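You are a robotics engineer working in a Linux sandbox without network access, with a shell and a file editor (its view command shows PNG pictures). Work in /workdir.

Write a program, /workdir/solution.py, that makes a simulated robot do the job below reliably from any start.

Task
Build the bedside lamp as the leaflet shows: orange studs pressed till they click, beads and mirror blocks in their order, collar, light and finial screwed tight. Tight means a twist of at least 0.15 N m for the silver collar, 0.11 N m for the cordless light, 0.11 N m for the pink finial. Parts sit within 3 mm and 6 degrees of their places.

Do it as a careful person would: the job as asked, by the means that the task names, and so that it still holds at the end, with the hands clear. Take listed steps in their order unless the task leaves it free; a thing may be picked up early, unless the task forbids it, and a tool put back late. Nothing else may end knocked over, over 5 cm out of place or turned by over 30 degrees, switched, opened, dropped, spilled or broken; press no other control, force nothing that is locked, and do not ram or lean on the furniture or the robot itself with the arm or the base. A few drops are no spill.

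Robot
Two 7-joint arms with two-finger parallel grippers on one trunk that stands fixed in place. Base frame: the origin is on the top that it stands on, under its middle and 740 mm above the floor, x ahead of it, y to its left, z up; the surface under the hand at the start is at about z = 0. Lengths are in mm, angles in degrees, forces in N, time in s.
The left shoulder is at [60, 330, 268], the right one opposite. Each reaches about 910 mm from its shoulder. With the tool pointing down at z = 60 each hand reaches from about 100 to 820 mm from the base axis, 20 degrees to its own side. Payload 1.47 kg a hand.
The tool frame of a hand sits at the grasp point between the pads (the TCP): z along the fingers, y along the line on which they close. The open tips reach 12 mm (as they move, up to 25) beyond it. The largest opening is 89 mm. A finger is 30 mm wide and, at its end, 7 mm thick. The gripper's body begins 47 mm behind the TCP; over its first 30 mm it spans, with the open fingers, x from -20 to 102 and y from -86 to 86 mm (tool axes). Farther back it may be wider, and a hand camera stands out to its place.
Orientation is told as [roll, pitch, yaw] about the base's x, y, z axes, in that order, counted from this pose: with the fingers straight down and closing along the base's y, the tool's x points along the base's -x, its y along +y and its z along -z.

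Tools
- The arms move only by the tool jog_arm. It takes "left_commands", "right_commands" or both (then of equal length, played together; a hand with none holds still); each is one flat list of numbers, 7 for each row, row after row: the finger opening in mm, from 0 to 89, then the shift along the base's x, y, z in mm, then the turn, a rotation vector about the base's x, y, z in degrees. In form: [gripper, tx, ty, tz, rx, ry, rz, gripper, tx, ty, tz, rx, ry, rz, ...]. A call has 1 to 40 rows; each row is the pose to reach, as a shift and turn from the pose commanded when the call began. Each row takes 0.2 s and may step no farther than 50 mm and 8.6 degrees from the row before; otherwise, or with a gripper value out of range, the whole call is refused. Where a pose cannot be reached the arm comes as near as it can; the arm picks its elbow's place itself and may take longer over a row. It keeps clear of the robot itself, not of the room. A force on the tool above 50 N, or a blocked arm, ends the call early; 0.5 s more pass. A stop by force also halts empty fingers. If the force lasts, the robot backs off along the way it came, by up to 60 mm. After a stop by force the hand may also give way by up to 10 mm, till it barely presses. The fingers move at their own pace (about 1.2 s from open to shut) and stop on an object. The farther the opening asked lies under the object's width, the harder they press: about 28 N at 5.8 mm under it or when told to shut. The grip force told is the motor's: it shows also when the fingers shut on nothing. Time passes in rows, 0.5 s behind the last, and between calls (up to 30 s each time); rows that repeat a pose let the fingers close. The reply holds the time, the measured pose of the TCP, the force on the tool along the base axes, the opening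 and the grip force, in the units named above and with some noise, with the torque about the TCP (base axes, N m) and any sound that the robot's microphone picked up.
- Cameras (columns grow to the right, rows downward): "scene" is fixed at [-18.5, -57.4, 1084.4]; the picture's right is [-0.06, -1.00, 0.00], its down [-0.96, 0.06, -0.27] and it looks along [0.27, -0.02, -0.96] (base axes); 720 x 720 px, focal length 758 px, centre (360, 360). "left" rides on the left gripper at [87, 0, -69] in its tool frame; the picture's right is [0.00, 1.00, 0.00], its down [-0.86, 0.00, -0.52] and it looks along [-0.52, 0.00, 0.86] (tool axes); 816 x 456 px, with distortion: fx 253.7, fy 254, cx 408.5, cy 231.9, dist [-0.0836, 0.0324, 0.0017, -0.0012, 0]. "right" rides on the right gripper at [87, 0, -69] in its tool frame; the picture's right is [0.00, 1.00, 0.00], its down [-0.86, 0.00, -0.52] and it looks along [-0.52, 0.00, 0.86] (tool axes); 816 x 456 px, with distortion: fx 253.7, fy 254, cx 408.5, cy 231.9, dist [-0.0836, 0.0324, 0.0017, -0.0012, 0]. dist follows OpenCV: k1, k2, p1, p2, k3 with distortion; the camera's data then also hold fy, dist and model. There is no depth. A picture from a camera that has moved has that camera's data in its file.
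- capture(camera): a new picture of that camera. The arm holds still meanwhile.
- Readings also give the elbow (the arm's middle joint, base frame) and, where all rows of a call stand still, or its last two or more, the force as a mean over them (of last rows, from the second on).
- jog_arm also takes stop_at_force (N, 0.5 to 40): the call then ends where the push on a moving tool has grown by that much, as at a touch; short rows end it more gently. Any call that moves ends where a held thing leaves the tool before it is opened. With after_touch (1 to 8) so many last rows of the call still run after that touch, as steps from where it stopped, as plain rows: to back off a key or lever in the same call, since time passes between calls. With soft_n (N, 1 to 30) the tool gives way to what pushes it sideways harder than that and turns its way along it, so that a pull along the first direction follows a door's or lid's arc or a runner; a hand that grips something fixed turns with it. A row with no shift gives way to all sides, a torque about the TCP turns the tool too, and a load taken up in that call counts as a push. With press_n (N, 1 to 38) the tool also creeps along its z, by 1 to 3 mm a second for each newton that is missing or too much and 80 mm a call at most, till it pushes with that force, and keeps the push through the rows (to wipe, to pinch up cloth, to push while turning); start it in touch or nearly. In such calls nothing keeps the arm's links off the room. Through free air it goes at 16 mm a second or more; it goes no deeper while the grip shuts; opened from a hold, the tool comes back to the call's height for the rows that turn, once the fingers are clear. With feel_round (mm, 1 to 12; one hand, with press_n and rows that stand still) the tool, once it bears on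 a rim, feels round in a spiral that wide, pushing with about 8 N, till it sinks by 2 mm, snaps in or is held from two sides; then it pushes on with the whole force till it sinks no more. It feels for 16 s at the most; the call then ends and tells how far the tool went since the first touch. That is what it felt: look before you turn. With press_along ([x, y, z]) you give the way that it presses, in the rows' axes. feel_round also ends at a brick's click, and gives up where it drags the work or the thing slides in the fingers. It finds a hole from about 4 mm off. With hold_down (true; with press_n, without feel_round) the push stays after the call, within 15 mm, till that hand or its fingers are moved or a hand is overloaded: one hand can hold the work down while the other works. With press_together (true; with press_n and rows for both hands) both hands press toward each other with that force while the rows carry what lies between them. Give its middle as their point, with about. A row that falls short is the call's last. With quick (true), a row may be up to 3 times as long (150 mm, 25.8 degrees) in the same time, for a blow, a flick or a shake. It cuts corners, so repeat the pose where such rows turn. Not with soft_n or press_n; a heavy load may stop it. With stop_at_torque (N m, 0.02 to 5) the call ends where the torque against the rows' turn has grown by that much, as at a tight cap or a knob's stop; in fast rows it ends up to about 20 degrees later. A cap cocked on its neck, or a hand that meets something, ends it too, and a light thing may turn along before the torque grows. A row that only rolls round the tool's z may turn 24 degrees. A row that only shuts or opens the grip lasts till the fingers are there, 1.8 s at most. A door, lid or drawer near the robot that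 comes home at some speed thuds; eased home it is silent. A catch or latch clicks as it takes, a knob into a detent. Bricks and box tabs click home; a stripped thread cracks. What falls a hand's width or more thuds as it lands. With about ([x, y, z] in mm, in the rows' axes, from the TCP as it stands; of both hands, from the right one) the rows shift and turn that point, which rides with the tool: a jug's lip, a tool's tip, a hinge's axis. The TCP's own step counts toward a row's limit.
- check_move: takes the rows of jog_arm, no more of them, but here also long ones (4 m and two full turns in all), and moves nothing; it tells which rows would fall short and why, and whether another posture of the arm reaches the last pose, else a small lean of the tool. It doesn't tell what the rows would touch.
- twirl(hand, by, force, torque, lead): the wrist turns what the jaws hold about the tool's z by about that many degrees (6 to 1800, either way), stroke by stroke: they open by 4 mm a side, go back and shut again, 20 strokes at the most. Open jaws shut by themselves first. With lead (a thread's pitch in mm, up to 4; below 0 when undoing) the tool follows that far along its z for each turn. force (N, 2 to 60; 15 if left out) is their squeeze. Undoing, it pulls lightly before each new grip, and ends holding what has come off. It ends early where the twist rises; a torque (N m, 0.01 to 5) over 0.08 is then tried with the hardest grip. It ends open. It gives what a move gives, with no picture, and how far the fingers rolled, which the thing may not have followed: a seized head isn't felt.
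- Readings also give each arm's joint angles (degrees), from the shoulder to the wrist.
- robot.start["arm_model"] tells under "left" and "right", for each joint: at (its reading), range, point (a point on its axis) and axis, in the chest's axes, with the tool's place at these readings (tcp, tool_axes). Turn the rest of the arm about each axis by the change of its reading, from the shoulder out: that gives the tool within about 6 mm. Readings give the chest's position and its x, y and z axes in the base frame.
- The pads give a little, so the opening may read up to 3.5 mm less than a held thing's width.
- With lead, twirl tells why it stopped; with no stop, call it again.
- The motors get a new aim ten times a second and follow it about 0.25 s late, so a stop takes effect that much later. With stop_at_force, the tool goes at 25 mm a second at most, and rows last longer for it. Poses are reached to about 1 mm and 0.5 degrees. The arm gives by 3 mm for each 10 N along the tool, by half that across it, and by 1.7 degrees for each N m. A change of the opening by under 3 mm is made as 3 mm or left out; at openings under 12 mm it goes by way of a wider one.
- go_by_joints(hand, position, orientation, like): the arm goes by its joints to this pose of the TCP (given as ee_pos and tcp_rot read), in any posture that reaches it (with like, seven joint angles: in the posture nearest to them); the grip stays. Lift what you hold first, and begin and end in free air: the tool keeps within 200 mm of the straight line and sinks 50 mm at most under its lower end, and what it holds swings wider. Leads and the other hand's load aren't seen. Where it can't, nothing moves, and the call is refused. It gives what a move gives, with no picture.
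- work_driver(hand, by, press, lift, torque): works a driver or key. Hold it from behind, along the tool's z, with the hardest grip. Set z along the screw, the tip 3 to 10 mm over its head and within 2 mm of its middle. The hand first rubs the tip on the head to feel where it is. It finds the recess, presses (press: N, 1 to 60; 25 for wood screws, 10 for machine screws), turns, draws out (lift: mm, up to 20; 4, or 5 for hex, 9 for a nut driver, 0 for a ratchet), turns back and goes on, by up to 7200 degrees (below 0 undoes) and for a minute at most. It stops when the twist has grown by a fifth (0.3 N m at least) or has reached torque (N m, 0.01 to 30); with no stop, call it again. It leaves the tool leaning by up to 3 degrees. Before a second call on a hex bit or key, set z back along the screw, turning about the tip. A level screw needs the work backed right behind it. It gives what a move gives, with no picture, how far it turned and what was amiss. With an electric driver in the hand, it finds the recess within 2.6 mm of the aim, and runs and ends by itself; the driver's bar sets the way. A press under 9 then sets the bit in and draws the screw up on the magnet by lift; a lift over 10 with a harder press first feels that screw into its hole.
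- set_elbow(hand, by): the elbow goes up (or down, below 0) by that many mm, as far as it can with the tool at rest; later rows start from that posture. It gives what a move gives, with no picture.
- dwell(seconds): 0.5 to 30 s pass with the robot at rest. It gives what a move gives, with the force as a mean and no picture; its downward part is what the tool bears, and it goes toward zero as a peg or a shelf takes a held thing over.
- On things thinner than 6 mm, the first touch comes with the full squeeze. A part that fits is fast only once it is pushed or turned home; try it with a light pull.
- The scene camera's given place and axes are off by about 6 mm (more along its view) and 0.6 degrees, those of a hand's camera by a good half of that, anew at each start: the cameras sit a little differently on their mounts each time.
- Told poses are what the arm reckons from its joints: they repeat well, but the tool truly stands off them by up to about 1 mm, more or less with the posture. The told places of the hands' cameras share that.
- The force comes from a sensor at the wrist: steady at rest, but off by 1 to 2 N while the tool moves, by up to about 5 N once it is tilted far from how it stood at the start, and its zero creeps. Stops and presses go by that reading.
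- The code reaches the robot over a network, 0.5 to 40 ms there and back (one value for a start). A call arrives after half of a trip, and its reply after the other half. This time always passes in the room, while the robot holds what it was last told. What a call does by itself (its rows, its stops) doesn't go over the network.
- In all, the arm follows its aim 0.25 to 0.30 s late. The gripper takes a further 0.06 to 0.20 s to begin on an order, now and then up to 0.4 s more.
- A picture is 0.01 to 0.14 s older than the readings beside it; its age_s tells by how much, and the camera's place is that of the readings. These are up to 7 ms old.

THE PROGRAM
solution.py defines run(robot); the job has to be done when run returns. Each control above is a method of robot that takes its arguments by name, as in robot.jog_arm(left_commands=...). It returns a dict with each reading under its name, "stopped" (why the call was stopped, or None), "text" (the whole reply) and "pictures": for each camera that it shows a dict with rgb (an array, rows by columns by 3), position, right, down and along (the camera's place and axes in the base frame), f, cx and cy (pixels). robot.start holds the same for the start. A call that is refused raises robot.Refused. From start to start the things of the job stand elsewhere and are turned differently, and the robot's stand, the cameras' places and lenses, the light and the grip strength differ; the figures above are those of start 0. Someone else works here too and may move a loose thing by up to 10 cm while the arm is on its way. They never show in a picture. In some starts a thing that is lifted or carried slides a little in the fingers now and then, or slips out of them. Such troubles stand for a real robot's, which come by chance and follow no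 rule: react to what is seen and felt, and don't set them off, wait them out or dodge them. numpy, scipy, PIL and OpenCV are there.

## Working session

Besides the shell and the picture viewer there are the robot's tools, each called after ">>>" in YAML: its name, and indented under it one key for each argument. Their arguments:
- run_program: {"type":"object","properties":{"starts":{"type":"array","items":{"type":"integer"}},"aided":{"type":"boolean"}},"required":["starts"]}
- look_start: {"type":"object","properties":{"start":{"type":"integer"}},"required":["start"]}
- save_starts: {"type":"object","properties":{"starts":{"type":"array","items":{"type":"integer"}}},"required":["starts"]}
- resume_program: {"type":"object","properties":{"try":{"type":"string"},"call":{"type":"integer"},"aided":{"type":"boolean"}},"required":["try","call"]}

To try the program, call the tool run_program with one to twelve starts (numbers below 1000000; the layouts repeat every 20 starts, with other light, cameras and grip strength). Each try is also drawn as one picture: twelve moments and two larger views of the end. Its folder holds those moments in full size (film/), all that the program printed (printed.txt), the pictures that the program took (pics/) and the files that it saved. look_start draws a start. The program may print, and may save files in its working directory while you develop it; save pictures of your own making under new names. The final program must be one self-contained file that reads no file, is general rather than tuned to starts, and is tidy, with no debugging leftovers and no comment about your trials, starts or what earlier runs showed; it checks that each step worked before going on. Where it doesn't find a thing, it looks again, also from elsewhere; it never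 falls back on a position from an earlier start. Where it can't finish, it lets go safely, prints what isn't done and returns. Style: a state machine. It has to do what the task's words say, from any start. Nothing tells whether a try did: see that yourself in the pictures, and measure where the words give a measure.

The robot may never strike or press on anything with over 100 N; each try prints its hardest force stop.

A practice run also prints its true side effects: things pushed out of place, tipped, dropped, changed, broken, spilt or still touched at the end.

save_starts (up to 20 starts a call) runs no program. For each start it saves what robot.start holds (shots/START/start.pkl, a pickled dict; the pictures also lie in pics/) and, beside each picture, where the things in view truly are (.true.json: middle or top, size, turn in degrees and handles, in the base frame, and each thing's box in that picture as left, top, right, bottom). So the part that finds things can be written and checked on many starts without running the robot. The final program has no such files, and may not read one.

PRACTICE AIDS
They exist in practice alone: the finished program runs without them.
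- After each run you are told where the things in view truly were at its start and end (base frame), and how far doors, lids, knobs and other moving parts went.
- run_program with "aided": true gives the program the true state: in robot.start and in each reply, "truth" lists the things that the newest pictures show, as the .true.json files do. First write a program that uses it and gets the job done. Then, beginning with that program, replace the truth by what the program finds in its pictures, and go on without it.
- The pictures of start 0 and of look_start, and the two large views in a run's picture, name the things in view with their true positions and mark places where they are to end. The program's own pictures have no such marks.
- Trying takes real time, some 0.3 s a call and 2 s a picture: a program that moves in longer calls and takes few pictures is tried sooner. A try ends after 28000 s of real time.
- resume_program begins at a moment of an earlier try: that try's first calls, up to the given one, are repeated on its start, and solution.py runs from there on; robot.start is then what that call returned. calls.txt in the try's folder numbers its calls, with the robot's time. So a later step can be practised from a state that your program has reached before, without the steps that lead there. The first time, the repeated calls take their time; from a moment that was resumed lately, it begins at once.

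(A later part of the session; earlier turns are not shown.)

```bash
cd /workdir && cat src/d_vision.py src/e_room.py
```

```text
# ----------------------------------------------------------------------------- pictures

class Mount:
    """How a camera sits on its hand: as told, and the error (shift and turn in its own axes) of that."""

    def __init__(self, picture, position, frame):
        axes = Rotation.from_matrix(np.array([picture[key] for key in ("right", "down", "along")]).T).as_matrix()
        self.place, self.axes = (picture["position"] - position) @ frame, frame.T @ axes
        self.error = np.zeros(6)


def sample(image, pixels):
    """The image's values at these places."""
    if not pixels.size:
        return np.zeros((*pixels.shape[:-1], 3))
    flat = np.clip(pixels.reshape(-1, 2), -9, 9999).astype(np.float32)
    rows = np.pad(flat, ((0, -len(flat) % 512), (0, 0))).reshape(-1, 512, 2)
    values = cv2.remap(image, rows, None, cv2.INTER_LINEAR)
    return values.reshape(rows.shape[0] * 512, -1)[:len(flat)].reshape(*pixels.shape[:-1], -1)


class View:
    """One picture of a hand camera, with its colours balanced on the grey mat."""

    def __init__(self, picture, mount, fingers, opening):
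        self.mount, self.fingers = mount, fingers
        self.focal = np.array([picture["f"], picture.get("fy", picture["f"])])
        self.middle = np.array([picture["cx"], picture["cy"]])
        self.distortion = picture.get("dist", np.zeros(5))
        self.settle()
        self.rgb = np.ascontiguousarray(picture["rgb"], np.uint8)
        self.free = np.zeros(self.rgb.shape[:2], np.uint8)
        self.free[5:-5, 5:-5] = 1
        for points in hand_outlines(opening):
            self.cover(placed(points, fingers.foot, fingers.frame))
        pixels = self.project(lattice(np.arange(200, 460, 8), np.arange(-330, 330, 8), [MAT_TOP]))
        mat = sample(self.rgb, pixels)[sample(self.free, pixels)[:, 0] > 0]
        grey = mat[np.ptp(mat, axis=1) < 0.4 * mat.max(1)]
        self.grey = np.float32(np.median(grey, axis=0) if len(grey) > 30 else np.median(self.rgb)) + 1
        red, green, blue = cv2.split(cv2.GaussianBlur(self.rgb / self.grey, (0, 0), 0.6))
        light = red + green + blue + 0.4
        self.features = cv2.merge([np.log(light + 1.1), 1.3 * (red - blue) / light, (red + blue - 2 * green) / light])

    def settle(self):
        """Takes over the latest calibration."""
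        mount, hand = self.mount, self.fingers
        self.position = hand.foot + hand.frame @ (mount.place + mount.axes @ mount.error[:3])
        self.axes = hand.frame @ mount.axes @ turn(mount.error[3:])

    def project(self, points):
        local = (points - self.position) @ self.axes
        depth = np.maximum(local[..., 2], np.hypot(local[..., 0], local[..., 1]) / 2.2 + 1e-6)
        x, y = local[..., 0] / depth, local[..., 1] / depth
        k1, k2, p1, p2, k3 = self.distortion
        r = x * x + y * y
        gain = 1 + r * (k1 + r * (k2 + r * k3))
        bent = [x * gain + 2 * p1 * x * y + p2 * (r + 2 * x * x), y * gain + 2 * p2 * x * y + p1 * (r + 2 * y * y)]
        return np.stack(bent, -1) * self.focal + self.middle

    def cover(self, points):
        """Leaves out what lies behind these points."""
        hull = cv2.convexHull(self.project(points).astype(np.int32))
        cv2.fillConvexPoly(self.free, hull, 0)
        cv2.polylines(self.free, [hull], True, 0, 5)

    def shows(self, points):
        return sample(self.free, self.project(points))[..., 0] > 0

    def contrast(self, pixels, normals, signs):
        """How strongly the picture changes across these places; with signs, in that way only."""
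        step = sample(self.features, pixels - normals * 0.8) - sample(self.features, pixels + normals * 0.8)
        return np.where(signs.any(-1), np.maximum((step * signs).sum(-1), 0), np.sqrt((step * step).sum(-1)))

    def outline(self, part):
        """The part's edges that show: points, pixels, outward normals, signs and weights in pixels."""
        edges = part.kind.edges
        sight = (self.position - part.foot) @ part.frame - edges[:, 0]
        one, other = (sight * edges[:, 2]).sum(1) > 0, (sight * edges[:, 3]).sum(1) > 0
        shown = (one != other) | (one & (edges[:, 4, 0] > 0))
        shown[shown] = self.shows(placed(edges[shown, 0], part.foot, part.frame)) | (part.kind is FINGERS)
        edges, rim = edges[shown], (one != other)[shown]
        points, along, outward = np.moveaxis(edges[:, :3] + edges[:, 3:4] * [[0], [0], [1]], 1, 0) @ part.frame.T
        points = points + part.foot
        pixels, ahead, beside = self.project(np.stack([points, points + along, points + outward]))
        normals = unit((ahead - pixels)[:, ::-1] * [1, -1])
        normals[rim & (((beside - pixels) * normals).sum(1) < 0)] *= -1
        signs = edges[:, 5] * (rim | (edges[:, 2] == edges[:, 3]).all(1))[:, None]
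        return points, pixels, normals, signs, np.linalg.norm(ahead - pixels, axis=1) * edges[:, 4, 1]


def firmness(contrast):
    """From 0 for the mat's grain to 1 for a sure edge."""
    return contrast ** 2 / (contrast ** 2 + 0.1 ** 2)


def match_edges(part, view, reach):
    """For each edge point of a part, the best edge of the picture within reach pixels.

    Gives the points, how their pixel moves across the edge for each mm, the miss in pixels,
    the edge's firmness and the length that the point stands for.
    """
    points, pixels, normals, signs, lengths = view.outline(part)
    if not len(points):
        return points, points, lengths, lengths, lengths
    offsets = np.arange(-reach - 0.5, reach + 0.6, 0.5)
    across = view.contrast(pixels[:, None] + normals[:, None] * offsets[:, None], normals[:, None], signs[:, None])
    before, here, after = across[:, :-2], across[:, 1:-1], across[:, 2:]
    peaks = (here >= before) & (here > after)
    merit = peaks * np.sqrt(here) * firmness(here) * np.exp(-0.8 * (offsets[1:-1] / reach) ** 2)
    best = np.arange(len(points)), merit.argmax(1)
    bend = np.minimum(before[best] + after[best] - 2 * here[best], -1e-6)
    miss = offsets[best[1] + 1] + np.clip(0.25 * (before[best] - after[best]) / bend, -0.25, 0.25)
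    slopes = ((view.project(points[:, None] + np.eye(3)) - pixels[:, None]) * normals[:, None]).sum(-1)
    return points, slopes, miss, firmness(here[best]) * peaks[best], lengths


def rate(part, views):
    """Scores a pose by the share of its outline that lies on edges, and by how much edge it explains."""
    found, whole = 0.0, 1e-6
    for view in views:
        _, _, miss, firm, lengths = match_edges(part, view, 2)
        found += lengths @ (firm * np.exp(-miss ** 2 / 1.5))
        whole += lengths.sum()
    part.score, part.evidence = found / whole, found - 0.25 * whole
    return part


def adjust(sightings, reaches, mounts=()):
    """Moves parts, and with mounts also the cameras, till outlines and pictures agree.

    Each sighting is a part, its views, and the rows (shift in mm, turn in degrees) of the ways
    in which it may move, each as long as a likely error.
    """
    starts = np.cumsum([6 * len(mounts)] + [len(ways) for _, _, ways in sightings])
    mount_ways = np.array([5, 5, 5, 0.5, 0.5, 0.5])
    for reach in reaches:
        rows, misses, weights = [], [], []
        for (part, views, ways), start in zip(sightings, starts):
            for view in views:
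                points, slopes, miss, firm, lengths = match_edges(part, view, reach)
                row = np.zeros((len(points), starts[-1]))
                row[:, start:start + len(ways)] = np.c_[slopes, np.radians(np.cross(points - part.centre, slopes))] @ ways.T
                if view.mount in mounts:
                    swing = np.radians(np.cross(points - view.position, slopes))
                    first = 6 * mounts.index(view.mount)
                    row[:, first:first + 6] = -np.c_[slopes @ view.axes, swing @ view.axes] * mount_ways
                rows.append(row), misses.append(miss), weights.append(firm * lengths)
        rows, misses, weights = np.vstack(rows), np.concatenate(misses), np.concatenate(weights)
        step = np.zeros(starts[-1])
        for scale in (reach, reach / 2, reach / 3):
            weighted = rows.T * (weights / (1 + ((misses - rows @ step) / scale) ** 2) ** 2)
            step = np.linalg.solve(weighted @ rows + 3 * np.eye(len(step)), weighted @ misses)
        for i, mount in enumerate(mounts):
            mount.error += step[6 * i:6 * i + 6] * mount_ways
        for (part, views, ways), start in zip(sightings, starts):
            change = step[start:start + len(ways)] @ ways
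            centre, spin = part.centre, turn(change[3:])
            part.foot, part.frame = centre + change[:3] + spin @ (part.foot - centre), spin @ part.frame
            for view in views if mounts else ():
                view.settle()


FIXED = np.zeros((0, 6))
SLIDING = np.diag([3.0, 3, 0, 0, 0, 3])[[0, 1, 5]]
SETTLING = np.diag([3.0, 3, 1, 0, 0, 3])[[0, 1, 2, 5]]
TUMBLING = np.diag([3.0, 3, 3, 6, 6, 6])


def slide(part, views, span):
    """Shifts a part over the table, by up to span, to where its outline meets the most edges."""
    steps = np.linspace(-span, span, 2 * int(np.ceil(span / 2)) + 1)
    shifts = lattice(steps, steps, [0])
    found, whole = np.zeros(len(shifts)), 1e-6
    for view in views:
        points, pixels, normals, signs, lengths = view.outline(part)
        if len(points):
            moves = view.project(points + np.eye(3)[:, None]) - pixels
            found += firmness(view.contrast(pixels + np.tensordot(shifts, moves, 1), normals, signs)) @ lengths
            whole += lengths.sum()
    part.foot, part.evidence = part.foot + shifts[found.argmax()], found.max() - 0.25 * whole
    return part


def ranked(parts):
    return sorted(parts, key=lambda part: -part.evidence)


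def likeness(colours, name):
    """From 0 to 1: how well these colours, balanced on the mat, go with a colour's name."""
    red, green, blue = np.moveaxis(colours + 0.03, -1, 0)
    warmth, redness, light = (red - blue) / (red + blue), (red - green) / (red + green), (red + green + blue) / 3
    plain = (0.2 - np.abs(warmth)) / 0.06
    measure = {"orange": (warmth - 0.45) / 0.2,
               "pink": np.minimum(redness - 0.25, 0.55 - warmth) / 0.1,
               "blue": (-0.15 - warmth) / 0.2,
               "dark": (0.75 - light) / 0.45,
               "pale": np.minimum(plain, (light - 0.6) / 0.2)}[name]
    return np.clip(measure, 0, 1)


def seen_from_above(views, points, measure):
    """Mean over the views of what measure makes of the colours at a grid of points; steep views count more."""
    total, weights = 0.0, 1e-9
    for view in views:
        pixels = view.project(points)
        weight = sample(view.free, pixels)[..., 0] * unit(view.position - points)[..., 2] ** 3
        total, weights = total + weight * measure(sample(view.rgb, pixels) / view.grey, weight > 0), weights + weight
    return np.float32(total / (weights + 0.05))


def standing_out(colours, shown, on_mat):
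    """From 0 to 1: how much each colour of a grid differs from the ground round it."""
    shades = np.log(colours + 0.2)
    for ground in (on_mat, ~on_mat):
        shades[ground] -= np.median(shades[ground & shown], axis=0) if (ground & shown).any() else 0
    shades[~shown] = 0
    shades -= (cv2.medianBlur(np.clip(shades * 100 + 128, 0, 255).astype(np.uint8), 41) - 128.0) / 100
    return np.clip((np.abs(shades).max(-1) + np.abs(shades[..., 0] - shades[..., 2])) / 0.3 - 0.25, 0, 1)


def edginess(colours, shown):
    """From 0 to 1: how surely each place of a grid lies on an edge."""
    slopes = np.hypot(*np.gradient(np.log(colours + 0.2), axis=(0, 1)))
    return firmness(slopes.max(-1)) * cv2.erode(np.uint8(shown), np.ones((3, 3)))


def rim_fit(edges, radius, square):
    """How well a circle or a square of this radius, in cells, meets the edges round each place of a grid."""
    steps = np.arange(-int(radius * 1.5) - 3, int(radius * 1.5) + 4)
    grid, fits = lattice(steps, steps, [0]).reshape(len(steps), -1, 3), []
    for angle in range(0, 90 if square else 1, 5):
        off = np.linalg.norm(grid @ turn(UP * angle), np.inf if square else 2, axis=-1) - radius
        rim, around = np.exp(-(off / 0.8) ** 2), np.exp(-(off / 3) ** 2)
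        fits.append(cv2.filter2D(edges, -1, rim / rim.sum() - 0.8 * around / around.sum()))
    return np.max(fits, 0)


# ----------------------------------------------------------------------------- the room

LEAST_SCORE, SURE_SCORE = 0.25, 0.36
CELL = 3.0           # of the grid on which the table is searched
DEBUG = []  # DEV


def resting(kind, spot, floor, tilt=0.0, angle=0.0):
    """A part on a floor with its middle over a spot, turned or tipped towards some angle."""
    axis = UP * np.cos(np.radians(tilt)) + heading(angle) * np.sin(np.radians(tilt))
    part = Part(kind, np.zeros(3), upright_frame(axis, angle))
    part.foot = (spot - part.centre) * [1, 1, 0] + UP * (floor - part.bottom)
    return part


class Room:
    """What has been seen so far: the mat, the lamp as far as it is built, and the loose parts."""

    def __init__(self):
        self.mat = Solid.box((120, -600, -10), (470, 600, MAT_TOP))
        self.columns = []
        self.base = None
        self.loose = []
        self.built = []          # in the axes of the base, so that they move with it
        self.begin_step()

    def begin_step(self):
        self.unchecked = False   # the step's part may be on the lamp, but that is not confirmed
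        self.clicks = 0          # heard of the step's stud, less the pops with which it came off again
        self.last_seen = None    # where something went missing
        self.phantoms = []       # what seemed a part from afar and was none from close by
        self.may_lean = True     # the hand has not yet failed at the step's lean

    @property
    def step(self):
        return LEAFLET[len(self.built)]

    @property
    def place(self):
        """The step's part as it is to end."""
        return self.on_base(self.step.part)

    @property
    def lean(self):
        """Of the hand that fits the step's part."""
        return self.step.lean * self.may_lean

    @property
    def rail(self):
        """How far ahead the mat ends, at the rail before the leaflet."""
        return self.mat.centre[0] + self.mat.half[0]

    @property
    def lamp(self):
        """The shape by which the lamp is found now."""
        return LAMPS[len(self.stack())]

    def on_base(self, part):
        return part.moved(self.base.foot, self.base.frame)

    def stack(self):
        """All that is or may be on the base, in its axes."""
        return self.built + ([self.step.part] if self.unchecked else [])

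    def floor(self, point):
        """Height of what lies under a point: the table, the mat or the base's plate."""
        below = point * [1, 1, 0]
        height = MAT_TOP * (self.mat.distance(below) < 0)
        if self.base:
            height = height + PLATE_TOP * (self.base.solids()[0].distance(below + UP * (MAT_TOP + 5)) < 0)
        return height

    def top(self):
        """Height that a hand and its load have to pass over."""
        return MAT_TOP + max([POST_TOP] + [part.at(part.kind.height)[2] for part in self.stack()])

    def furniture(self):
        rail, lean = self.rail, turn([0, 36, 0])
        leaflet = Solid(np.array([rail + 14, self.mat.centre[1], 0]) + lean @ [20, 0, 165],
                        np.array([20, 250, 175]), lean)
        return [Solid.box((-400, -900, -100), (900, 900, 0)), self.mat, leaflet,
                Solid.box((rail, -700, 0), (rail + 12, 700, 26)), Solid.box((rail + 215, -900, 0), (1200, 900, 1500))]

    def parts(self):
        return self.loose + ([self.base, *map(self.on_base, self.stack())] if self.base else [])

    def solids(self, without=None):
        return self.furniture() + [solid for part in self.parts() if not part.is_same(without) for solid in part.solids()]

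    def measure_mat(self, views):
        """Finds the mat's edges, where its grey meets the wood."""
        def span(xs, ys, axis):
            points = lattice(xs, ys, [MAT_TOP]).reshape(len(xs), -1, 3)
            woody = seen_from_above(views, points, lambda colours, _: colours[..., 0] > 1.3 * colours[..., 2] + 0.02)
            steps, wood = (xs, ys)[axis], np.median(woody, axis=1 - axis) > 0.5
            middle = len(steps) // 2
            if not (wood[:middle].any() and wood[middle:].any()):
                raise Setback("the mat's edges do not show")
            return steps[:middle][wood[:middle]].max() - 1, steps[middle:][wood[middle:]].min() + 1

        near, far = span(np.arange(60.0, 600), np.arange(-300.0, 300, 10), 0)
        right, left = span(np.arange(near + 20, far - 20, 8), np.arange(-680.0, 680), 1)
        self.mat = Solid.box((near, right, -10), (far, left, MAT_TOP))

    def best_views(self, point, views, most=5):
        """The nearest views in which nothing stands before a point."""
        solids = STAND + self.columns + [solid for part in self.parts()
                                         if np.linalg.norm(part.centre - point) > 15 for solid in part.solids()]
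        views = [view for view in views if view.shows(point)
                 and clearance(solids, np.linspace(point, view.position, 50)[2:], enough=1.0) > 0]
        return sorted(views, key=lambda view: np.linalg.norm(view.position - point))[:most]

    def locate(self, kind, spot, views):
        """The poses near a spot in which the part can rest, the one that fits the views best first."""
        span = 4.0 if kind.large else 12.0
        floors = set(self.floor(spot + lattice([-1, 1], [-1, 1], [0]) * (kind.radius + 2)))
        poses = []
        for tilt in (0, *kind.tilts):
            angles = np.arange(0, kind.period or 1, 6) if tilt % 180 == 0 else np.arange(0, 360, 20)
            guesses = [slide(resting(kind, spot, floor, tilt, angle), views, span) for floor in floors for angle in angles]
            for guess in ranked(guesses)[:3]:
                adjust([(guess, views, TUMBLING if tilt % 90 else SETTLING)], (3, 3, 2, 2, 2))
                sunk = min(np.array(list(floors)) - guess.bottom, key=abs)
                rate(guess, views)
                guess.evidence *= 1.0 if tilt == 0 else 0.9 if len(floors) > 1 or tilt > 45 else 0.65
                guess.evidence *= np.exp(-(sunk / 7) ** 2)
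                guess.foot = guess.foot + UP * sunk * (tilt % 90 == 0)
                if tilt % 90 == 0 or guess.tilt > 12:
                    poses.append(guess)
        return ranked(poses)

    def locate_fitted(self, views):
        """The step's part if it shows in its place, else None."""
        place = self.place
        guesses = [rate(Part(place.kind, place.at(height), turn(UP * angle) @ place.frame), views)
                   for angle in range(0, place.kind.period or 1, 5) for height in (0, 2, 4.5, place.kind.travel)]
        part = ranked(guesses)[0]
        adjust([(part, views, SETTLING[2:])], (3, 2, 2, 2))
        audit('check', rate(part, views), views, 'high %.1f askew %.1f' % (part.foot[2] - place.foot[2], wrap(part.yaw - place.yaw, 90)))  # DEV
        high = part.foot[2] - place.foot[2]
        return part if rate(part, views).score > LEAST_SCORE and -4 < high < 4 + place.kind.travel else None

    def forget_moved(self, views, around):
        """Drops the loose parts near a point that the views do not show where they were."""
        for part in [part for part in self.loose if apart(part.centre, around) < 160]:
            near = self.best_views(part.centre, views)
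            if len(near) > 1 and rate(slide(part, near, 2.0), near).score < 0.6 * LEAST_SCORE:
                audit('forgot', part, near)  # DEV
                self.loose.remove(part)

    def spots(self, kind, views):
        """Free places where a large kind's rim or a small kind's colour shows, the likeliest first."""
        def measure(colours, shown):
            like = likeness(colours, kind.colour)
            return like * standing_out(colours, shown, floor > 0) if kind.colour == "pale" else like

        low, high = self.mat.centre - self.mat.half, self.mat.centre + self.mat.half
        xs = np.arange(low[0] - 230, high[0] + 15, CELL)
        points = lattice(xs, np.arange(low[1] - 110, high[1] + 110, CELL), [0]).reshape(len(xs), -1, 3)
        floor, size, height = self.floor(points), kind.radius / CELL, kind.blocks[0][2]
        if kind.large:
            points[..., 2] = MAT_TOP + height - 1
            evidence = rim_fit(seen_from_above(views, points, edginess), size, kind.square)
        else:
            points[..., 2] = floor + min(height * 0.7, kind.radius * 1.4)
            like = seen_from_above(views, points, measure)
            evidence = cv2.GaussianBlur(like, (0, 0), size * 0.5) - 0.6 * cv2.GaussianBlur(like, (0, 0), size * 1.6)
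        peaks = (evidence == cv2.dilate(evidence, np.ones((9, 9)))) & (evidence > 0.06)
        peaks[:2] = peaks[:, :2] = peaks[:, -2:] = False
        return [spot for spot in points[peaks][np.argsort(-evidence[peaks])] if self.is_vacant(spot, 0)]

    def is_vacant(self, spot, radius):
        """Whether a thing of this radius can lie at a spot."""
        taken = STAND[:1] + self.columns + [part.solids()[-1 if part is self.base else 0] for part in self.parts()
                                            if part is self.base or part.foot[2] < 60]
        return spot[0] < self.rail and clearance(taken, np.linspace(spot * [1, 1, 0], spot, 4)) > radius

    def search(self, kinds, views, around=None):
        """Adds to the room as many parts of these kinds as show in the views."""
        wanted, found = list(kinds), []
        for kind in dict.fromkeys(kinds):
            spots = [spot for spot in self.spots(kind, views) if around is None or apart(spot, around) < 200]
            for spot in spots[:wanted.count(kind) + (2 if kind.large else 12)]:
                near = self.best_views(spot, views)
                if len(near) > 1:
                    found.append(self.locate(kind, spot, near)[0])
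                    found[-1].score -= 0.1 * sum(map(found[-1].is_same, self.phantoms))
        for part in sorted(found, key=lambda part: (part.kind.colour not in TINTS, -part.score)):
            if part.kind in wanted and part.score > LEAST_SCORE and self.is_vacant(part.centre, 0.4 * part.kind.radius):
                wanted.remove(part.kind)
                if part.kind is self.lamp:
                    self.base = part
                else:
                    self.loose.append(part)
            elif DEBUG: DEBUG.append(part)  # DEV
```

```bash
cd /workdir && cat src/f_arm.py src/g_plans.py
```

```text
# ----------------------------------------------------------------------------- moving an arm

@dataclass
class Approach:
    """A straight way in to a pose, from a posture above everything on the table."""
    arm: "Arm"
    position: np.ndarray
    frame: np.ndarray
    way_out: np.ndarray
    opening: float
    entry: np.ndarray
    cost: float

    def is_like(self, other):
        return self.arm is other.arm and np.abs(self.entry - other.entry).max() < 25


class Arm:
    """One arm with its gripper and camera."""

    def __init__(self, robot, side, room):
        self.robot, self.side, self.room = robot, side, room
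        self.sign = 1 if side == "left" else -1
        self.chain = Chain(robot.start["arm_model"][side], np.array(robot.start["chest position"]))
        self.home = self.posture([230, self.sign * 630, 430], 180 + self.sign * 50)
        self.other = None
        self.load = None
        self.opening = FULL_OPEN
        self.way_out = UP
        self.chance, self.variety = np.random.default_rng(0), 0.0
        self.read(robot.start)
        self.idle_force = self.force
        self.mount = Mount(robot.start["pictures"][side], self.position, self.frame)

    def read(self, reply):
        self.position = np.array(reply[self.side + "_ee_pos"], float)
        self.frame = Rotation.from_euler("xyz", reply[self.side + "_tcp_rot"], degrees=True).as_matrix() @ TOOL_DOWN
        self.joints = np.array(reply[self.side + "_joint angles"], float)
        self.force = np.array(reply[self.side + "_contact_force"], float)
        self.width = reply[self.side + "_grip_width"]
        self.stopped, self.rolled = reply["stopped"], reply.get("fingers rolled", 0.0)
        self.listen(reply)
        self.reply = reply  # DEV

    def listen(self, reply):
        heard = str(reply.get("heard"))
        self.room.clicks = max(self.room.clicks + heard.count("snap") - heard.count("pop"), 0)

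    def call(self, control, **arguments):
        try:
            self.read(getattr(self.robot, control)(**arguments))
        except self.robot.Refused as refusal:
            note("    refused", control, refusal, self.joints, arguments.get("like"))  # DEV
            raise Setback(f"{control} was refused") from refusal
        trace(self, control, arguments)  # DEV
        if self.load and self.width < self.load.kind.width - 5:
            name, self.load, self.room.last_seen = self.load.kind.name, None, self.position
            raise Setback(f"the {name} slipped out of the fingers")

    @property
    def held(self):
        """The load in the base frame."""
        return self.load.moved(self.position, self.frame)

    @property
    def push(self):
        """The force on the tool, less what the sensor reads in free air."""
        return self.force - self.idle_force

    @property
    def give(self):
        """By how much that force has bent the arm."""
        return self.frame @ (GIVE * (self.push @ self.frame))

    def look(self):
        reply = self.robot.capture(camera=self.side)
        self.listen(reply)
        view = View(reply["pictures"][self.side], self.mount, Part(FINGERS, self.position, self.frame), self.width)
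        record(self, view, reply)  # DEV
        return view

    # Straight moves

    def rows(self, shift, spin, pace):
        count = int(np.ceil(max(np.linalg.norm(shift) / pace, np.linalg.norm(spin) / 8, 1)))
        shares = np.r_[np.linspace(0, 1, min(count, 39) + 1)[1:], 1][:, None]
        rows = np.c_[np.full(len(shares), self.opening), shares * shift, shares * spin]
        return {self.side + "_commands": rows.ravel().tolist()}

    def nudge(self, shift, spin=(0, 0, 0), pace=4.0, **options):
        """Moves the pose that the motors aim at."""
        self.call("jog_arm", **self.rows(shift, spin, pace), **options)

    def jog(self, position, frame=None, pace=40.0, **options):
        spin = turn_between(self.frame, self.frame if frame is None else frame)
        self.nudge(position - self.position, spin, pace, **options)

    def is_at(self, position, frame, within=3.0):
        return (np.linalg.norm(position - self.position) < within
                and np.linalg.norm(turn_between(self.frame, frame)) < within)

    def move(self, position, frame=None, pace=40.0, **options):
        """Goes straight to a pose and makes sure that it got there."""
        frame = self.frame if frame is None else frame
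        self.jog(position, frame, pace, **options)
        if not self.stopped and not self.is_at(position, frame, 2.0):
            self.jog(position, frame, pace, **options)
        if not self.is_at(position, frame):
            raise Setback(f"the {self.side} hand did not get through")

    def can_move(self, position, frame):
        rows = self.rows(position - self.position, turn_between(self.frame, frame), 40.0)
        return "every row is in reach" in self.robot.check_move(**rows)["text"]

    def stand(self, rows=1, **options):
        self.call("jog_arm", **{self.side + "_commands": [self.opening, 0, 0, 0, 0, 0, 0] * rows}, **options)

    def set_opening(self, opening):
        self.opening = float(np.clip(opening, 0, FULL_OPEN))
        self.stand()

    def release(self):
        """Opens the fingers and tells where the load was left."""
        part, self.load = self.held, None
        self.set_opening(part.kind.width + SPREAD)
        return part

    # Moves in touch

    def relax(self):
        """Gives way to what pushes on the tool, till it is nearly free."""
        for _ in range(6):
            if np.abs(self.give).max() > 0.55:
                self.nudge(self.give)

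    def feel_down(self, push, spiral):
        """Feels round on a rim for the way in, and pushes on till the load sinks no more."""
        self.stand(5, press_n=push, feel_round=spiral, press_along=[0, 0, -1])
        self.relax()

    def press_for_click(self, most):
        """Pushes down step by step, giving way sideways, till a click or that force; then lets off."""
        way = np.zeros(3)
        while not self.room.clicks and self.push[2] < most and way[2] > -3 * most * GIVE[2]:
            shift = np.round(self.give * [1, 1, 0] - UP * 2)
            self.nudge(shift)
            if self.stopped:
                return
            way += shift
        self.nudge(-way)

    def is_held_back(self):
        """Whether the load resists a light pull."""
        self.nudge(UP * 4, pace=0.8, stop_at_force=4)
        held = bool(self.stopped) or self.push[2] < -3
        note('    pull', held)  # DEV
        self.relax()
        return held

    # Keeping clear

    def posture(self, position, yaw):
        return self.chain.solve(np.array([position], float), hand_frame(yaw)[None])[0][0]

    def solids(self, q):
        """This arm in a posture, with the room that the robot wants between it and the other one."""
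        model, balls = self.chain, self.chain.links(q[None])[0]
        position, frame = model.pose(q)
        waist = model.foot + UP * 160
        rods = ((model.foot, waist, 100), (waist, model.shoulder + UP * 90, 135), (model.shoulder, balls[3], 125),
                (balls[3], balls[8], 125), (balls[8], position + frame[:, 2] * 50, 150))
        return [Solid.rod(*rod) for rod in rods]

    def gaps(self, q, position, frame, opening, solids, other):
        """Room left for the fingers and for the rest of the arm."""
        robot = STAND + other
        own = robot + self.chain.column
        fingers = placed(finger_points(opening), position, frame)
        rest = np.minimum(clearance(solids + own, placed(BODY, position, frame)),
                          clearance(solids + robot, self.chain.links(q), Chain.LINK_RADII))
        return np.minimum(clearance(solids, fingers), clearance(own, fingers) - 5), rest

    def level(self, frame):
        """Height of the TCP at which the hand and its load pass over everything."""
        points = np.vstack([BODY, finger_points(20.0)] + ([self.load.points()] if self.load else []))
        return self.room.top() + 30 - (points @ np.swapaxes(frame, -1, -2))[..., 2].min(-1)

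    def approaches(self, position, frame, opening, cost, solids, way_out=UP):
        """Those of the poses that the arm can come to on a straight way."""
        q, fine = self.chain.solve(position, frame)
        way_out = np.broadcast_to(way_out, position.shape)
        rise = np.maximum(self.level(frame) - position[:, 2], 0) / way_out[:, 2]
        cost = cost + np.abs(q) @ [0, 0, 1 / 60, 0, 1 / 120, 0, 1 / 360] + (q[:, 2] / 55) ** 2
        cost += 0.6 * self.is_parked + self.chance.uniform(0, self.variety, len(q))
        left, parked = np.flatnonzero(fine), self.other.solids(self.other.home)
        finger_gap, body_gap, slack = np.full((3, len(q)), 40.0)
        for share in (0, 0.04, 0.1, 0.18, 0.28, 0.4, 0.52, 0.64, 0.76, 0.88, 1):
            if not len(left):
                return []
            at = position[left] + way_out[left] * (rise[left] * share)[:, None]
            q[left], fine = self.chain.follow(q[left], at, frame[left], 3)
            fingers, rest = self.gaps(q[left], at, frame[left], opening, solids, parked)
            finger_gap[left], body_gap[left] = np.minimum(finger_gap[left], fingers), np.minimum(body_gap[left], rest)
            slack[left] = np.minimum(slack[left], self.chain.slack(q[left]))
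            left = left[fine & (fingers > 0.5) & (rest > 4) & (slack[left] > 4)]
        cost = cost + 20 / np.maximum(body_gap, 1) + 20 / np.maximum(slack, 1)
        return [Approach(self, position[i], frame[i], way_out[i], opening, q[i], cost[i]) for i in left]

    # Long moves

    def is_clear(self, start, end):
        """Whether the arm and its load pass everything while the joints turn evenly."""
        q = np.linspace(start, end, int(np.abs(end - start).max() / 4) + 2)
        position, frame, _, _ = self.chain.forward(q)
        other = self.other.solids(self.other.joints)
        gaps = [*self.gaps(q, position, frame, self.width, self.room.solids(), other),
                position[:, 2] - self.level(frame) + 28]
        if self.load:
            solids = self.room.furniture() + STAND + self.chain.column + other
            gaps.append(clearance(solids, placed(self.load.points(), position, frame)))
        gap = np.min(gaps, 0)
        return gap.min() > min(12, gap[0] - 1, gap[-1] - 1)

    def raised(self, q, by):
        position, frame = self.chain.pose(q)
        return self.chain.follow(q[None], position + UP * by, frame, 8)[0][0]

    def rise(self, most=np.inf):
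        """Backs out the way it came in, to above everything."""
        goal = min(self.level(self.frame), self.position[2] + most)
        for way, short in ((self.way_out, 3), (UP, 15)):
            if goal - self.position[2] > short:
                self.jog(self.position + way * (goal - self.position[2]) / way[2])
        if goal - self.position[2] > 15:
            raise Setback(f"the {self.side} hand cannot rise")

    def travel(self, goal):
        """Goes by the joints to a posture, over everything on the table."""
        self.rise()
        middle = self.posture([330, self.sign * 230, self.room.top() + 200], 180)
        lifted = [[self.raised(self.joints, by), self.raised(goal, by)] for by in (60, 130, 200)]
        routes = [[], lifted[0][:1], lifted[0][1:], [middle], *lifted, [lifted[1][0], middle, lifted[1][1]]]
        for route in routes:
            stops = [self.joints, *route, goal]
            if all(self.is_clear(a, b) for a, b in zip(stops, stops[1:])):
                for q in stops[1:]:
                    self.go_by_joints(q)
                return
        raise Setback(f"no free way for the {self.side} arm")

    def go_by_joints(self, q):
        """Turns the joints evenly to a posture, in stages where the hand swings wide."""
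        path = self.chain.forward(np.linspace(self.joints, q, 9))[0]
        swing = np.linalg.norm(path - np.linspace(path[0], path[-1], 9), axis=1).max()
        if swing > 130 or path[:, 2].min() < path[[0, -1], 2].min() - 35:
            self.go_by_joints((self.joints + q) / 2)
            return self.go_by_joints(q)
        position, frame = self.chain.pose(q)
        if np.abs(q - self.joints).max() > 2:
            angles = Rotation.from_matrix(frame @ TOOL_DOWN).as_euler("xyz", degrees=True)
            self.call("go_by_joints", hand=self.side, position=position.tolist(), orientation=angles.tolist(),
                      like=q.tolist())
            if not self.is_at(position, frame, 6.0):
                raise Setback(f"the {self.side} arm stopped on its way")
        self.way_out, self.idle_force = UP, self.force

    @property
    def is_parked(self):
        return self.is_at(*self.chain.pose(self.home), 10.0)

    def park(self):
        if not self.is_parked:
            self.travel(self.home)

    def reaches(self, approach):
        """Goes to the start of an approach, and tells whether the robot confirms the way in from there."""
        self.rise()
        load = self.load
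        try:
            self.travel(approach.entry)
        except Setback:
            if self.load is not load:
                raise
            note('   travel failed', sys.exc_info()[1])  # DEV
            return False
        self.way_out = approach.way_out
        return self.can_move(approach.position, approach.frame) or bool(note('   way in refused', np.round(approach.position), np.round(approach.entry)))  # DEV
        return self.can_move(approach.position, approach.frame)


# ----------------------------------------------------------------------------- choosing hand poses

LEANS = np.arange(-40, 86, 5)
LEANED = np.array([hand_frame(0, lean) for lean in LEANS])


def cheapest(arms, position, frame, cost, ways, solids):
    """Yields approaches to the poses that can be reached, the cheapest first.

    Each way is an opening, a slant (0 from above, 1 along the fingers) and what it costs.
    """
    found, order = [], np.argsort(cost)
    for start in range(0, len(order), 60):
        batch = order[start:start + 60]
        while found and found[0].cost < cost[batch[0]] + 2:
            yield found.pop(0)
        for arm, (opening, slant, extra) in product(arms, ways):
            way_out = unit(UP * (1 - slant) - frame[batch, :, 2] * slant)
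            found += arm.approaches(position[batch], frame[batch], opening, cost[batch] + extra, solids, way_out)
        found.sort(key=lambda approach: approach.cost)
    yield from found


def from_above(arms, point, held_at, frames, opening):
    """Approaches that lower a point, given in the tool frame, onto a point of the room."""
    frames = np.array(frames)
    return cheapest(arms, point - frames @ held_at, frames, np.zeros(len(frames)), [(opening, 0, 0)], arms[0].room.solids())


def viewpoints(arms, point, distance, earlier, solids, subject):
    """Approaches from which a camera sees a point, from another side than the earlier views."""
    yaws, leans = lattice(np.arange(0, 360, 20), [0, -20, -40, 20], [0]).T[:2]
    frame = np.array([hand_frame(yaw, lean) for yaw, lean in zip(yaws, leans)])
    position = point - frame[:, :, 2] * distance
    lens = position + frame @ LENS
    cost = np.abs(leans + 8) / 12
    for view in earlier:
        cost += 3 * np.maximum(unit(lens - point) @ unit(view.position - point) - 0.65, 0) / 0.35 * 2
    sight = np.linspace(point, lens, 40, axis=1)[:, 3:]
    cost += 10 * (clearance(solids + STAND + arms[0].room.columns, sight) < 8)
    yield from cheapest(arms, position, frame, cost, [(FULL_OPEN, 1, 0)], solids + (subject.solids() if subject else []))


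def rightings(load):
    """For each lean of the hand: what it costs to set its load down so, and the TCP's height over the floor."""
    kind, upward = load.kind, LEANED[:, 2].T
    under_load = -(load.points() @ upward).min(0)
    under_hand = np.maximum(6 - (BODY @ upward).min(0), 1.5 - (finger_points(kind.width) @ upward).min(0))
    fall = np.maximum(under_hand - under_load, 0)
    tilt = np.degrees(np.arccos(np.clip(load.axis @ upward, -1, 1)))
    cost = np.where(tilt < kind.wobble, 6 * (tilt / kind.wobble) ** 2, 15 + np.abs(tilt - 90) / 3)
    return cost + fall / 3 + (LEANS / 60) ** 4, under_load + fall


def can_fit(load, room):
    """Whether a part sits straight and deep enough in the fingers to go to its place as it is."""
    kind, grip = load.kind, load.at(load.kind.grip)
    if angle_between(load.axis, UP @ hand_frame(0, room.lean)) > 6 or tip_reach(kind.width) - grip[2] < kind.depth / 4:
        return False
    if not room.lean:
        return abs(grip[0]) < (3.0 if kind.twist else 7.0)
    post = Solid.rod(load.foot, load.at(room.step.lead_in), POST_RADIUS)
    return (abs(grip[0]) < 12 and post.distance(BODY).min() > 4.2
            and ((finger_points(kind.width) - load.foot) @ load.axis).min() > -0.8)


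def grip_yaws(part):
    """Yaws of the hand that suit a part, each with its cost: the fingers should close across its axis."""
    if part.kind.square:
        return [(bearing(side) + turned, 0) for side in part.frame.T[:2] if abs(side[2]) < 0.4 for turned in (90, 270)]
    lying = np.hypot(*part.axis[:2])
    askew = [(turned, abs(np.sin(np.radians(turned))) * lying) for turned in range(0, 360, 15)]
    return [(bearing(part.axis) + turned, 30 * share * (share > 0.1)) for turned, share in askew if share < 0.6]


def grips(arms, part):
    """Approaches that take a part by its sides: fit for its place if that can be, else fit for righting it."""
    kind, room = part.kind, arms[0].room
    shares = (1, 0.7, 0.45, 0.2) + (1.5,) * int(60 < part.tilt < 120)
    poses = []
    for (yaw, askew), lean in product(grip_yaws(part), LEANS[LEANS <= 70]):
        frame = hand_frame(yaw, lean)
        tried = lean % 10 == 0 or lean == room.lean or part.tilt > 8 and not askew
        for shift, share in product((0, -5, 5, -9, 9), shares) if tried else ():
            position = part.at(kind.grip) - frame @ [shift, 0, tip_reach(kind.width) - kind.depth * share]
            poses.append((position, frame, askew + abs(shift) / 4 + abs(lean - room.lean) / 20 + 6 * (1 - share)))
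    position, frame, cost = (np.array(column) for column in zip(*poses))
    others = room.solids(part)
    free = clearance(others, placed(finger_points(kind.width), position, frame), enough=2.0) > 0.7
    position, frame, cost = position[free], frame[free], cost[free]
    for i, pose in enumerate(zip(position, frame)):
        load = part.seen_from(*pose)
        cost[i] += 0 if can_fit(load, room) else 8 + room.lean / 6 + rightings(load)[0].min()
    for miss in lattice([-2, 2], [-2, 2], [0]) if len(cost) else ():
        cost += 1.5 * (clearance(others, placed(finger_points(kind.width + SPREAD), position + miss, frame), enough=2.0) < 0)
    ways = [(kind.width + SPREAD, 0, 0), (kind.width + SPREAD / 2, 0, 3), (kind.width + SPREAD, 0.8, 1)]
    return cheapest(arms, position, frame, cost, ways, room.solids())


def landed(part):
    """How a part comes to rest on the mat when it is let go."""
    return resting(part.kind, part.centre, MAT_TOP, 0 if part.tilt < part.kind.wobble else 90,
                   part.yaw if part.tilt < 10 else bearing(part.axis))


def set_downs(arm):
    """Approaches that put the arm's load on a free spot of the mat, as upright as can be and good to take again."""
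    room, load = arm.room, arm.load
    low, high = room.mat.centre - room.mat.half + 35 + load.kind.radius, room.mat.centre + room.mat.half - 50 - load.kind.radius
    spots = lattice(np.arange(high[0], low[0], -30), np.arange(low[1], high[1], 30), [MAT_TOP])
    solids = [solid for part in room.parts() for solid in part.solids()]
    free = clearance(solids, spots[:, None] + UP * 8, enough=200.0) - load.kind.radius
    lamp = room.base.foot if room.base else room.mat.centre
    awkward = 240 / np.maximum(free, 1) + np.abs(spots[:, 1] - arm.sign * 150) / 200
    for middle, room_wanted in ((arm.chain.shoulder, 310), (arm.other.chain.shoulder, 310), (lamp, 170)):
        awkward += np.maximum(room_wanted - np.linalg.norm((spots - middle)[:, :2], axis=1), 0) / 10
    costs, heights = rightings(load)
    poses = []
    for spot, i, yaw in product(np.argsort(awkward)[:25], np.argsort(costs)[:4], range(0, 360, 30)):
        frame = hand_frame(yaw, LEANS[i])
        position = (spots[spot] - frame @ load.centre) * [1, 1, 0] + UP * (MAT_TOP + heights[i])
        poses.append((position, frame, costs[i] + awkward[spot]))
    position, frame, cost = (np.array(column) for column in zip(*poses))
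    found = cheapest([arm], position, frame, cost, [(load.kind.width + SPREAD, 0, 0)], room.solids())
    weighed = []
    for approach in islice(found, 14):
        part = landed(load.moved(approach.position, approach.frame))
        again = next((grip.cost for grip in grips([arm, arm.other], part)), 60)
        approach.cost += again
        weighed.append(approach)
        if len(weighed) > 2 and again < (17 if part.tilt > 45 else 6) + room.lean / 6:
            break
    return chain(sorted(weighed, key=lambda approach: approach.cost), found)


def fittings(arm):
    """Approaches that bring the arm's load to its pin or post, square with the base."""
    load, room = arm.load, arm.room
    period = np.gcd(load.kind.period, 90) if load.kind.period else 5
    yaws = room.place.yaw - bearing(hand_frame(0, room.lean) @ load.frame[:, 0]) + np.arange(0, 360, period)
    foot = room.place.at(0 if load.kind is STUD or room.lean else room.step.lead_in)
    return from_above([arm], foot, load.foot, [hand_frame(yaw, room.lean) for yaw in yaws], load.kind.width + SPREAD)
```

```bash
cd /workdir && cat src/h_builder.py | head -280
```

```text
# ----------------------------------------------------------------------------- the job

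OVERVIEW = ((290, 400, 340, 180, 16), (290, 130, 340, 180, 16), (230, 130, 340, 180, -10), (330, 400, 340, 180, -15),
            (350, 60, 240, 180, 0), (350, 60, 330, 90, 0), (350, 60, 330, 270, 0), (350, 60, 240, 20, 0),
            (350, 0, 400, 180, 0))
MOST_SETBACKS, MOST_STATES = 14, 160     # in one step of the leaflet
FEELING_PUSH, STUD_PUSH, HARDEST_PUSH = 8, 30, 40
MOST_SQUARING = 13     # by which shutting the fingers can turn a block


class LampBuilder:
    """The state machine: each state does one thing, checks it and returns the next state."""

    def __init__(self, robot):
        self.room = Room()
        self.arms = left, right = [Arm(robot, side, self.room) for side in ("left", "right")]
        left.other, right.other = right, left
        self.room.columns = left.chain.column + right.chain.column
        self.arm = left
        self.part = None         # the part that is being worked on
        self.begin_step()

    def begin_step(self):
        self.setbacks = self.states = 0
        self.room.begin_step()
        self.home = False        # sound or touch have told that the step's part is home
        self.searched = False    # it did not show in its place and has been looked for round the lamp
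        self.thread_left = 0.0   # how far it has yet to be screwed

    @property
    def step(self):
        return self.room.step

    def run(self):
        state = self.survey
        while state:
            note('STATE', state.__name__, len(self.room.built), 'sb', self.setbacks, 't', round(time.time() - T0), round(self.arm.reply['time']))  # DEV
            self.states += 1
            for arm in self.arms:
                arm.variety = min(self.setbacks, 4)
            try:
                state = state()
            except Setback as setback:
                self.report(setback)
                state = self.recover
            except Exception: note('CRASH', traceback.format_exc()); print('CRASH'); self.setbacks += 3; state = self.recover  # DEV
            if state and (self.setbacks > MOST_SETBACKS or self.states > MOST_STATES):
                state = self.give_up()

    def report(self, setback):
        print(f"Step {len(self.room.built) + 1}: {setback}.")
        note('SETBACK', setback)  # DEV
        self.setbacks += 1
        self.room.may_lean = self.setbacks < 7

    def enter(self, approaches):
        """Takes an arm to the start of the first approach that the robot confirms."""
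        refused = []
        for approach in approaches:
            if not any(map(approach.is_like, refused)):
                self.arm = approach.arm.other
                self.arm.park()
                self.arm = approach.arm
                if self.arm.reaches(approach):
                    return approach
                refused.append(approach)
                if len(refused) > 8:
                    break
        raise Setback("no arm can get there")

    # Finding things

    def free_arms(self):
        return [arm for arm in self.arms if not arm.load]

    def look_from(self, approaches):
        approach = self.enter(approaches)
        self.arm.opening = FULL_OPEN
        self.arm.move(approach.position, approach.frame)
        if self.arm.width < FULL_OPEN - 1.5:
            self.arm.set_opening(FULL_OPEN)
        return self.arm.look()

    def look_at(self, point, distance, earlier, subject=None):
        """A picture of a point, from another side than the earlier ones."""
        arms, solids = self.free_arms(), self.room.solids(subject)
        nearest = max(arms, key=lambda arm: arm.sign * point[1] + 60 * (arm is self.arm))
        return self.look_from(chain(viewpoints([nearest], point, distance, earlier, solids, subject),
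                                    viewpoints(arms, point, distance + 70, earlier, solids, subject)))

    def overview(self):
        """Pictures of the whole mat and what lies round it."""
        views, aside = [], 25 * heading(100 * self.setbacks) * (self.setbacks > 0)
        turns = np.array([0, -20, 20, -40, 40, -60, 60])
        for arm, (x, y, z, yaw, lean) in product(self.free_arms(), OVERVIEW):
            position = np.array([x, arm.sign * y, max(z, self.room.top() + 60)]) + aside
            frames = np.array([hand_frame(arm.sign * yaw + turned, lean) for turned in turns])
            approaches = list(cheapest([arm], np.tile(position, (len(turns), 1)), frames, np.abs(turns) / 4,
                                       [(FULL_OPEN, 0, 0)], self.room.solids()))
            if approaches:
                views.append(self.look_from(approaches))
        return views

    def missing(self):
        room = self.room
        needed = Counter([step.kind for step in LEAFLET[len(room.built):]] + [room.lamp] * (room.base is None))
        needed.subtract(part.kind for part in room.loose + [arm.load for arm in self.arms if arm.load])
        return list(needed.elements())

    def find_missing(self, views, around=None):
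        for large in (True, False):
            self.room.search([kind for kind in self.missing() if kind.large == large], views, around)

    def lose(self, part):
        """Forgets a part that is not where it seemed to be; it is looked for near by and everywhere in turn."""
        self.room.loose.remove(part)
        self.room.phantoms.append(part)
        self.room.last_seen = part.centre if len(self.room.phantoms) % 2 else None
        raise Setback(f"the {part.kind.name} is not where it was")

    def survey(self):
        """Finds the mat, the base and every part, and calibrates the cameras on them and on the fingers."""
        room, mounts = self.room, [arm.mount for arm in self.arms]
        views = self.overview()
        fingers = [(view.fingers, [view], FIXED) for view in views]
        adjust(fingers, (24, 16, 10, 6, 3), mounts)
        room.measure_mat(views)
        marks = [resting(kind, spot, room.floor(spot)) for kind in (STUD, PINK_BEAD, BLUE_BEAD)
                 for spot in room.spots(kind, views)[:4]]
        adjust(fingers + [(mark, room.best_views(mark.centre, views, most=30), SLIDING) for mark in marks],
               (12, 10, 8, 6, 4, 3), mounts)
        room.measure_mat(views)
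        self.find_missing(views)
        adjust(fingers + [(part, room.best_views(part.centre, views, most=30), SLIDING)
                          for part in room.parts() if part.tilt < 1], (3, 2, 2, 2), mounts)
        note('mounts', *[m.error.round(1) for m in mounts], 'mat', room.mat.centre - room.mat.half, room.mat.centre + room.mat.half, 'missing', [k.name for k in self.missing()])  # DEV
        for part in room.parts(): audit('survey', part, views)  # DEV
        if room.base is None or len(self.missing()) > 4:
            room.base, room.loose = None, []
            raise Setback("the kit does not show")
        return self.choose

    def search(self):
        """Looks for what is missing: first round where it was, then everywhere."""
        room, kind, known = self.room, self.step.kind, list(self.room.loose)
        around, room.last_seen = room.last_seen, None
        if around is None:
            views = self.overview()
        else:
            views = []
            for _ in range(3):
                views.append(self.look_at(around * [1, 1, 0] + UP * MAT_TOP, 230, views))
            room.forget_moved(views, around)
        self.find_missing(views, around)
        for part in room.loose: part in known or audit('found', part, views)  # DEV
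        strays = [part for part in room.loose if part.kind is kind and part not in known]
        if room.unchecked and strays and kind not in self.missing():
            self.part = strays[0]
            return self.examine
        if around is None and (room.base is None or self.lacks_part()):
            room.phantoms, room.unchecked = [], room.unchecked or room.base is not None
            raise Setback(f"the {kind.name if room.base else 'lamp'} is nowhere to be seen")
        return self.choose

    def lacks_part(self):
        return all(part.kind is not self.step.kind for part in self.room.loose + [arm.load for arm in self.arms if arm.load])

    def choose(self):
        """Decides what to do next for the leaflet's step."""
        room = self.room
        if len(room.built) == len(LEAFLET):
            return self.finish
        if room.base and room.unchecked:
            return self.check
        if room.last_seen is not None or room.base is None or self.lacks_part():
            return self.search
        for arm in self.arms:
            if arm.load:
                self.arm = arm
                return self.carry if self.is_ready(arm.load) and self.setbacks % 3 < 2 else self.set_down
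        parts = [part for part in room.loose if part.kind is self.step.kind]
        if self.step.kind is SHADE:
            parts = [part for part in room.loose if part.kind is FINIAL and apart(part.foot, room.base.foot) < 140] or parts
        if self.part not in parts or self.setbacks % 4 == 3:
            self.part = min(parts, key=lambda part: (part is self.part, apart(part.centre, self.arm.position)))
        return self.examine

    def examine(self):
        """Looks at the part from close by, from side after side, till it is sure how it lies."""
        part, views = self.part, []
        point = part.at(part.kind.grip) if part.kind is SHADE else part.centre
        for distance in (130, 100, 100, 100):
            views.append(self.look_at(point, distance, views, part))
            if len(views) > 1:
                best, *others = self.room.locate(part.kind, part.centre, views)
                audit('examine', best, views, [(round(p.tilt), round(p.evidence)) for p in [best] + others[:4]])  # DEV
                if best.score < max(SURE_SCORE - 0.015 * self.setbacks, LEAST_SCORE) or best.centre[0] > self.room.rail:
                    self.lose(part)
                if all(other.evidence < 0.7 * best.evidence for other in others if angle_between(other.axis, best.axis) > 20):
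                    break
        part.foot, part.frame, part.score = best.foot, best.frame, best.score
        self.room.unchecked = False
        return self.pick

    # Handling loose parts

    def is_ready(self, load):
        return load.kind is self.step.kind and can_fit(load, self.room)

    def hover(self, approaches):
        """Brings the opened fingers to right before a part."""
        approach = self.enter(approaches)
        self.arm.opening = approach.opening
        self.arm.move(approach.position + approach.way_out * 45, approach.frame)
        return approach

    def close_on(self, part, position, frame):
        """Goes the last stretch, shuts the fingers and tells whether they hold the part."""
        arm, opening = self.arm, self.arm.opening
        arm.move(position, frame, stop_at_force=10)
        arm.set_opening(0)
        if abs(arm.width - part.kind.width) > 4.5:
            arm.set_opening(opening)
            return False
        arm.load = part.seen_from(arm.position, arm.frame)
        arm.load.foot[1] -= arm.load.at(part.kind.grip)[1]
        return True

    def sight_load(self, view):
        """The load as the picture shows it, shifted sideways."""
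        arm = self.arm
        part = arm.held
        adjust([(part, [view], np.eye(2, 6) * 2)], (6, 4, 3, 2, 2))
        rate(part, [view])
        in_hand(arm, view, part)  # DEV
        return part.seen_from(arm.position, arm.frame)

    def pick(self):
        """Takes the part up after a last look; if it is hemmed in, its nearest neighbour comes first."""
        room, part = self.room, self.part
        approaches = grips(self.arms, part)
        best = next(approaches, None)
        if best is None:
            near = [other for other in room.loose if other is not part and apart(other.centre, part.centre) < 150]
            if not near:
                self.lose(part)
            self.part = min(near, key=lambda other: apart(other.centre, part.centre) - other.kind.radius)
            return self.examine
        approach = self.hover(chain([best], approaches))
        note('   grip', part.seen_from(approach.position, approach.frame).at(part.kind.grip).round(1), (part.axis @ approach.frame).round(2), 'opening', approach.opening, 'cost', round(approach.cost, 1))  # DEV
        arm, view, before = self.arm, self.arm.look(), part.foot
        adjust([(slide(part, [view], 4.0), [view], SLIDING[:2])], (3, 2, 2))
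        audit('hover', rate(part, [view]), [view], (part.foot - before).round(1))  # DEV
        if rate(part, [view]).score < LEAST_SCORE * 0.8:
            self.lose(part)
        room.last_seen = part.centre
        if not self.close_on(part, approach.position + part.foot - before, approach.frame):
            raise Setback(f"the fingers did not close on the {part.kind.name}")
        room.loose.remove(part)
        room.last_seen, self.home, self.searched, self.thread_left = None, False, False, part.kind.travel
        if self.is_ready(arm.load):
            arm.load = self.sight_load(arm.look())
        arm.rise()
        return self.carry if self.is_ready(arm.load) else self.set_down

    def set_down(self):
        """Puts the load on a free spot of the mat, to be looked at and taken anew."""
        arm = self.arm
        approach = self.enter(set_downs(arm))
        arm.move(approach.position + UP * 25, approach.frame)
        self.sight_load(arm.look())  # DEV
        arm.jog(approach.position - UP * 1.5, approach.frame, pace=3.0, stop_at_force=4)
        if not arm.is_at(approach.position, approach.frame, 18.0):
            raise Setback("the way down to the mat is blocked")
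        self.part = landed(arm.release())
        note('   set down', self.part.centre.round(), 'tilt', round(self.part.tilt))  # DEV
        self.room.loose.append(self.part)
        arm.rise()
```

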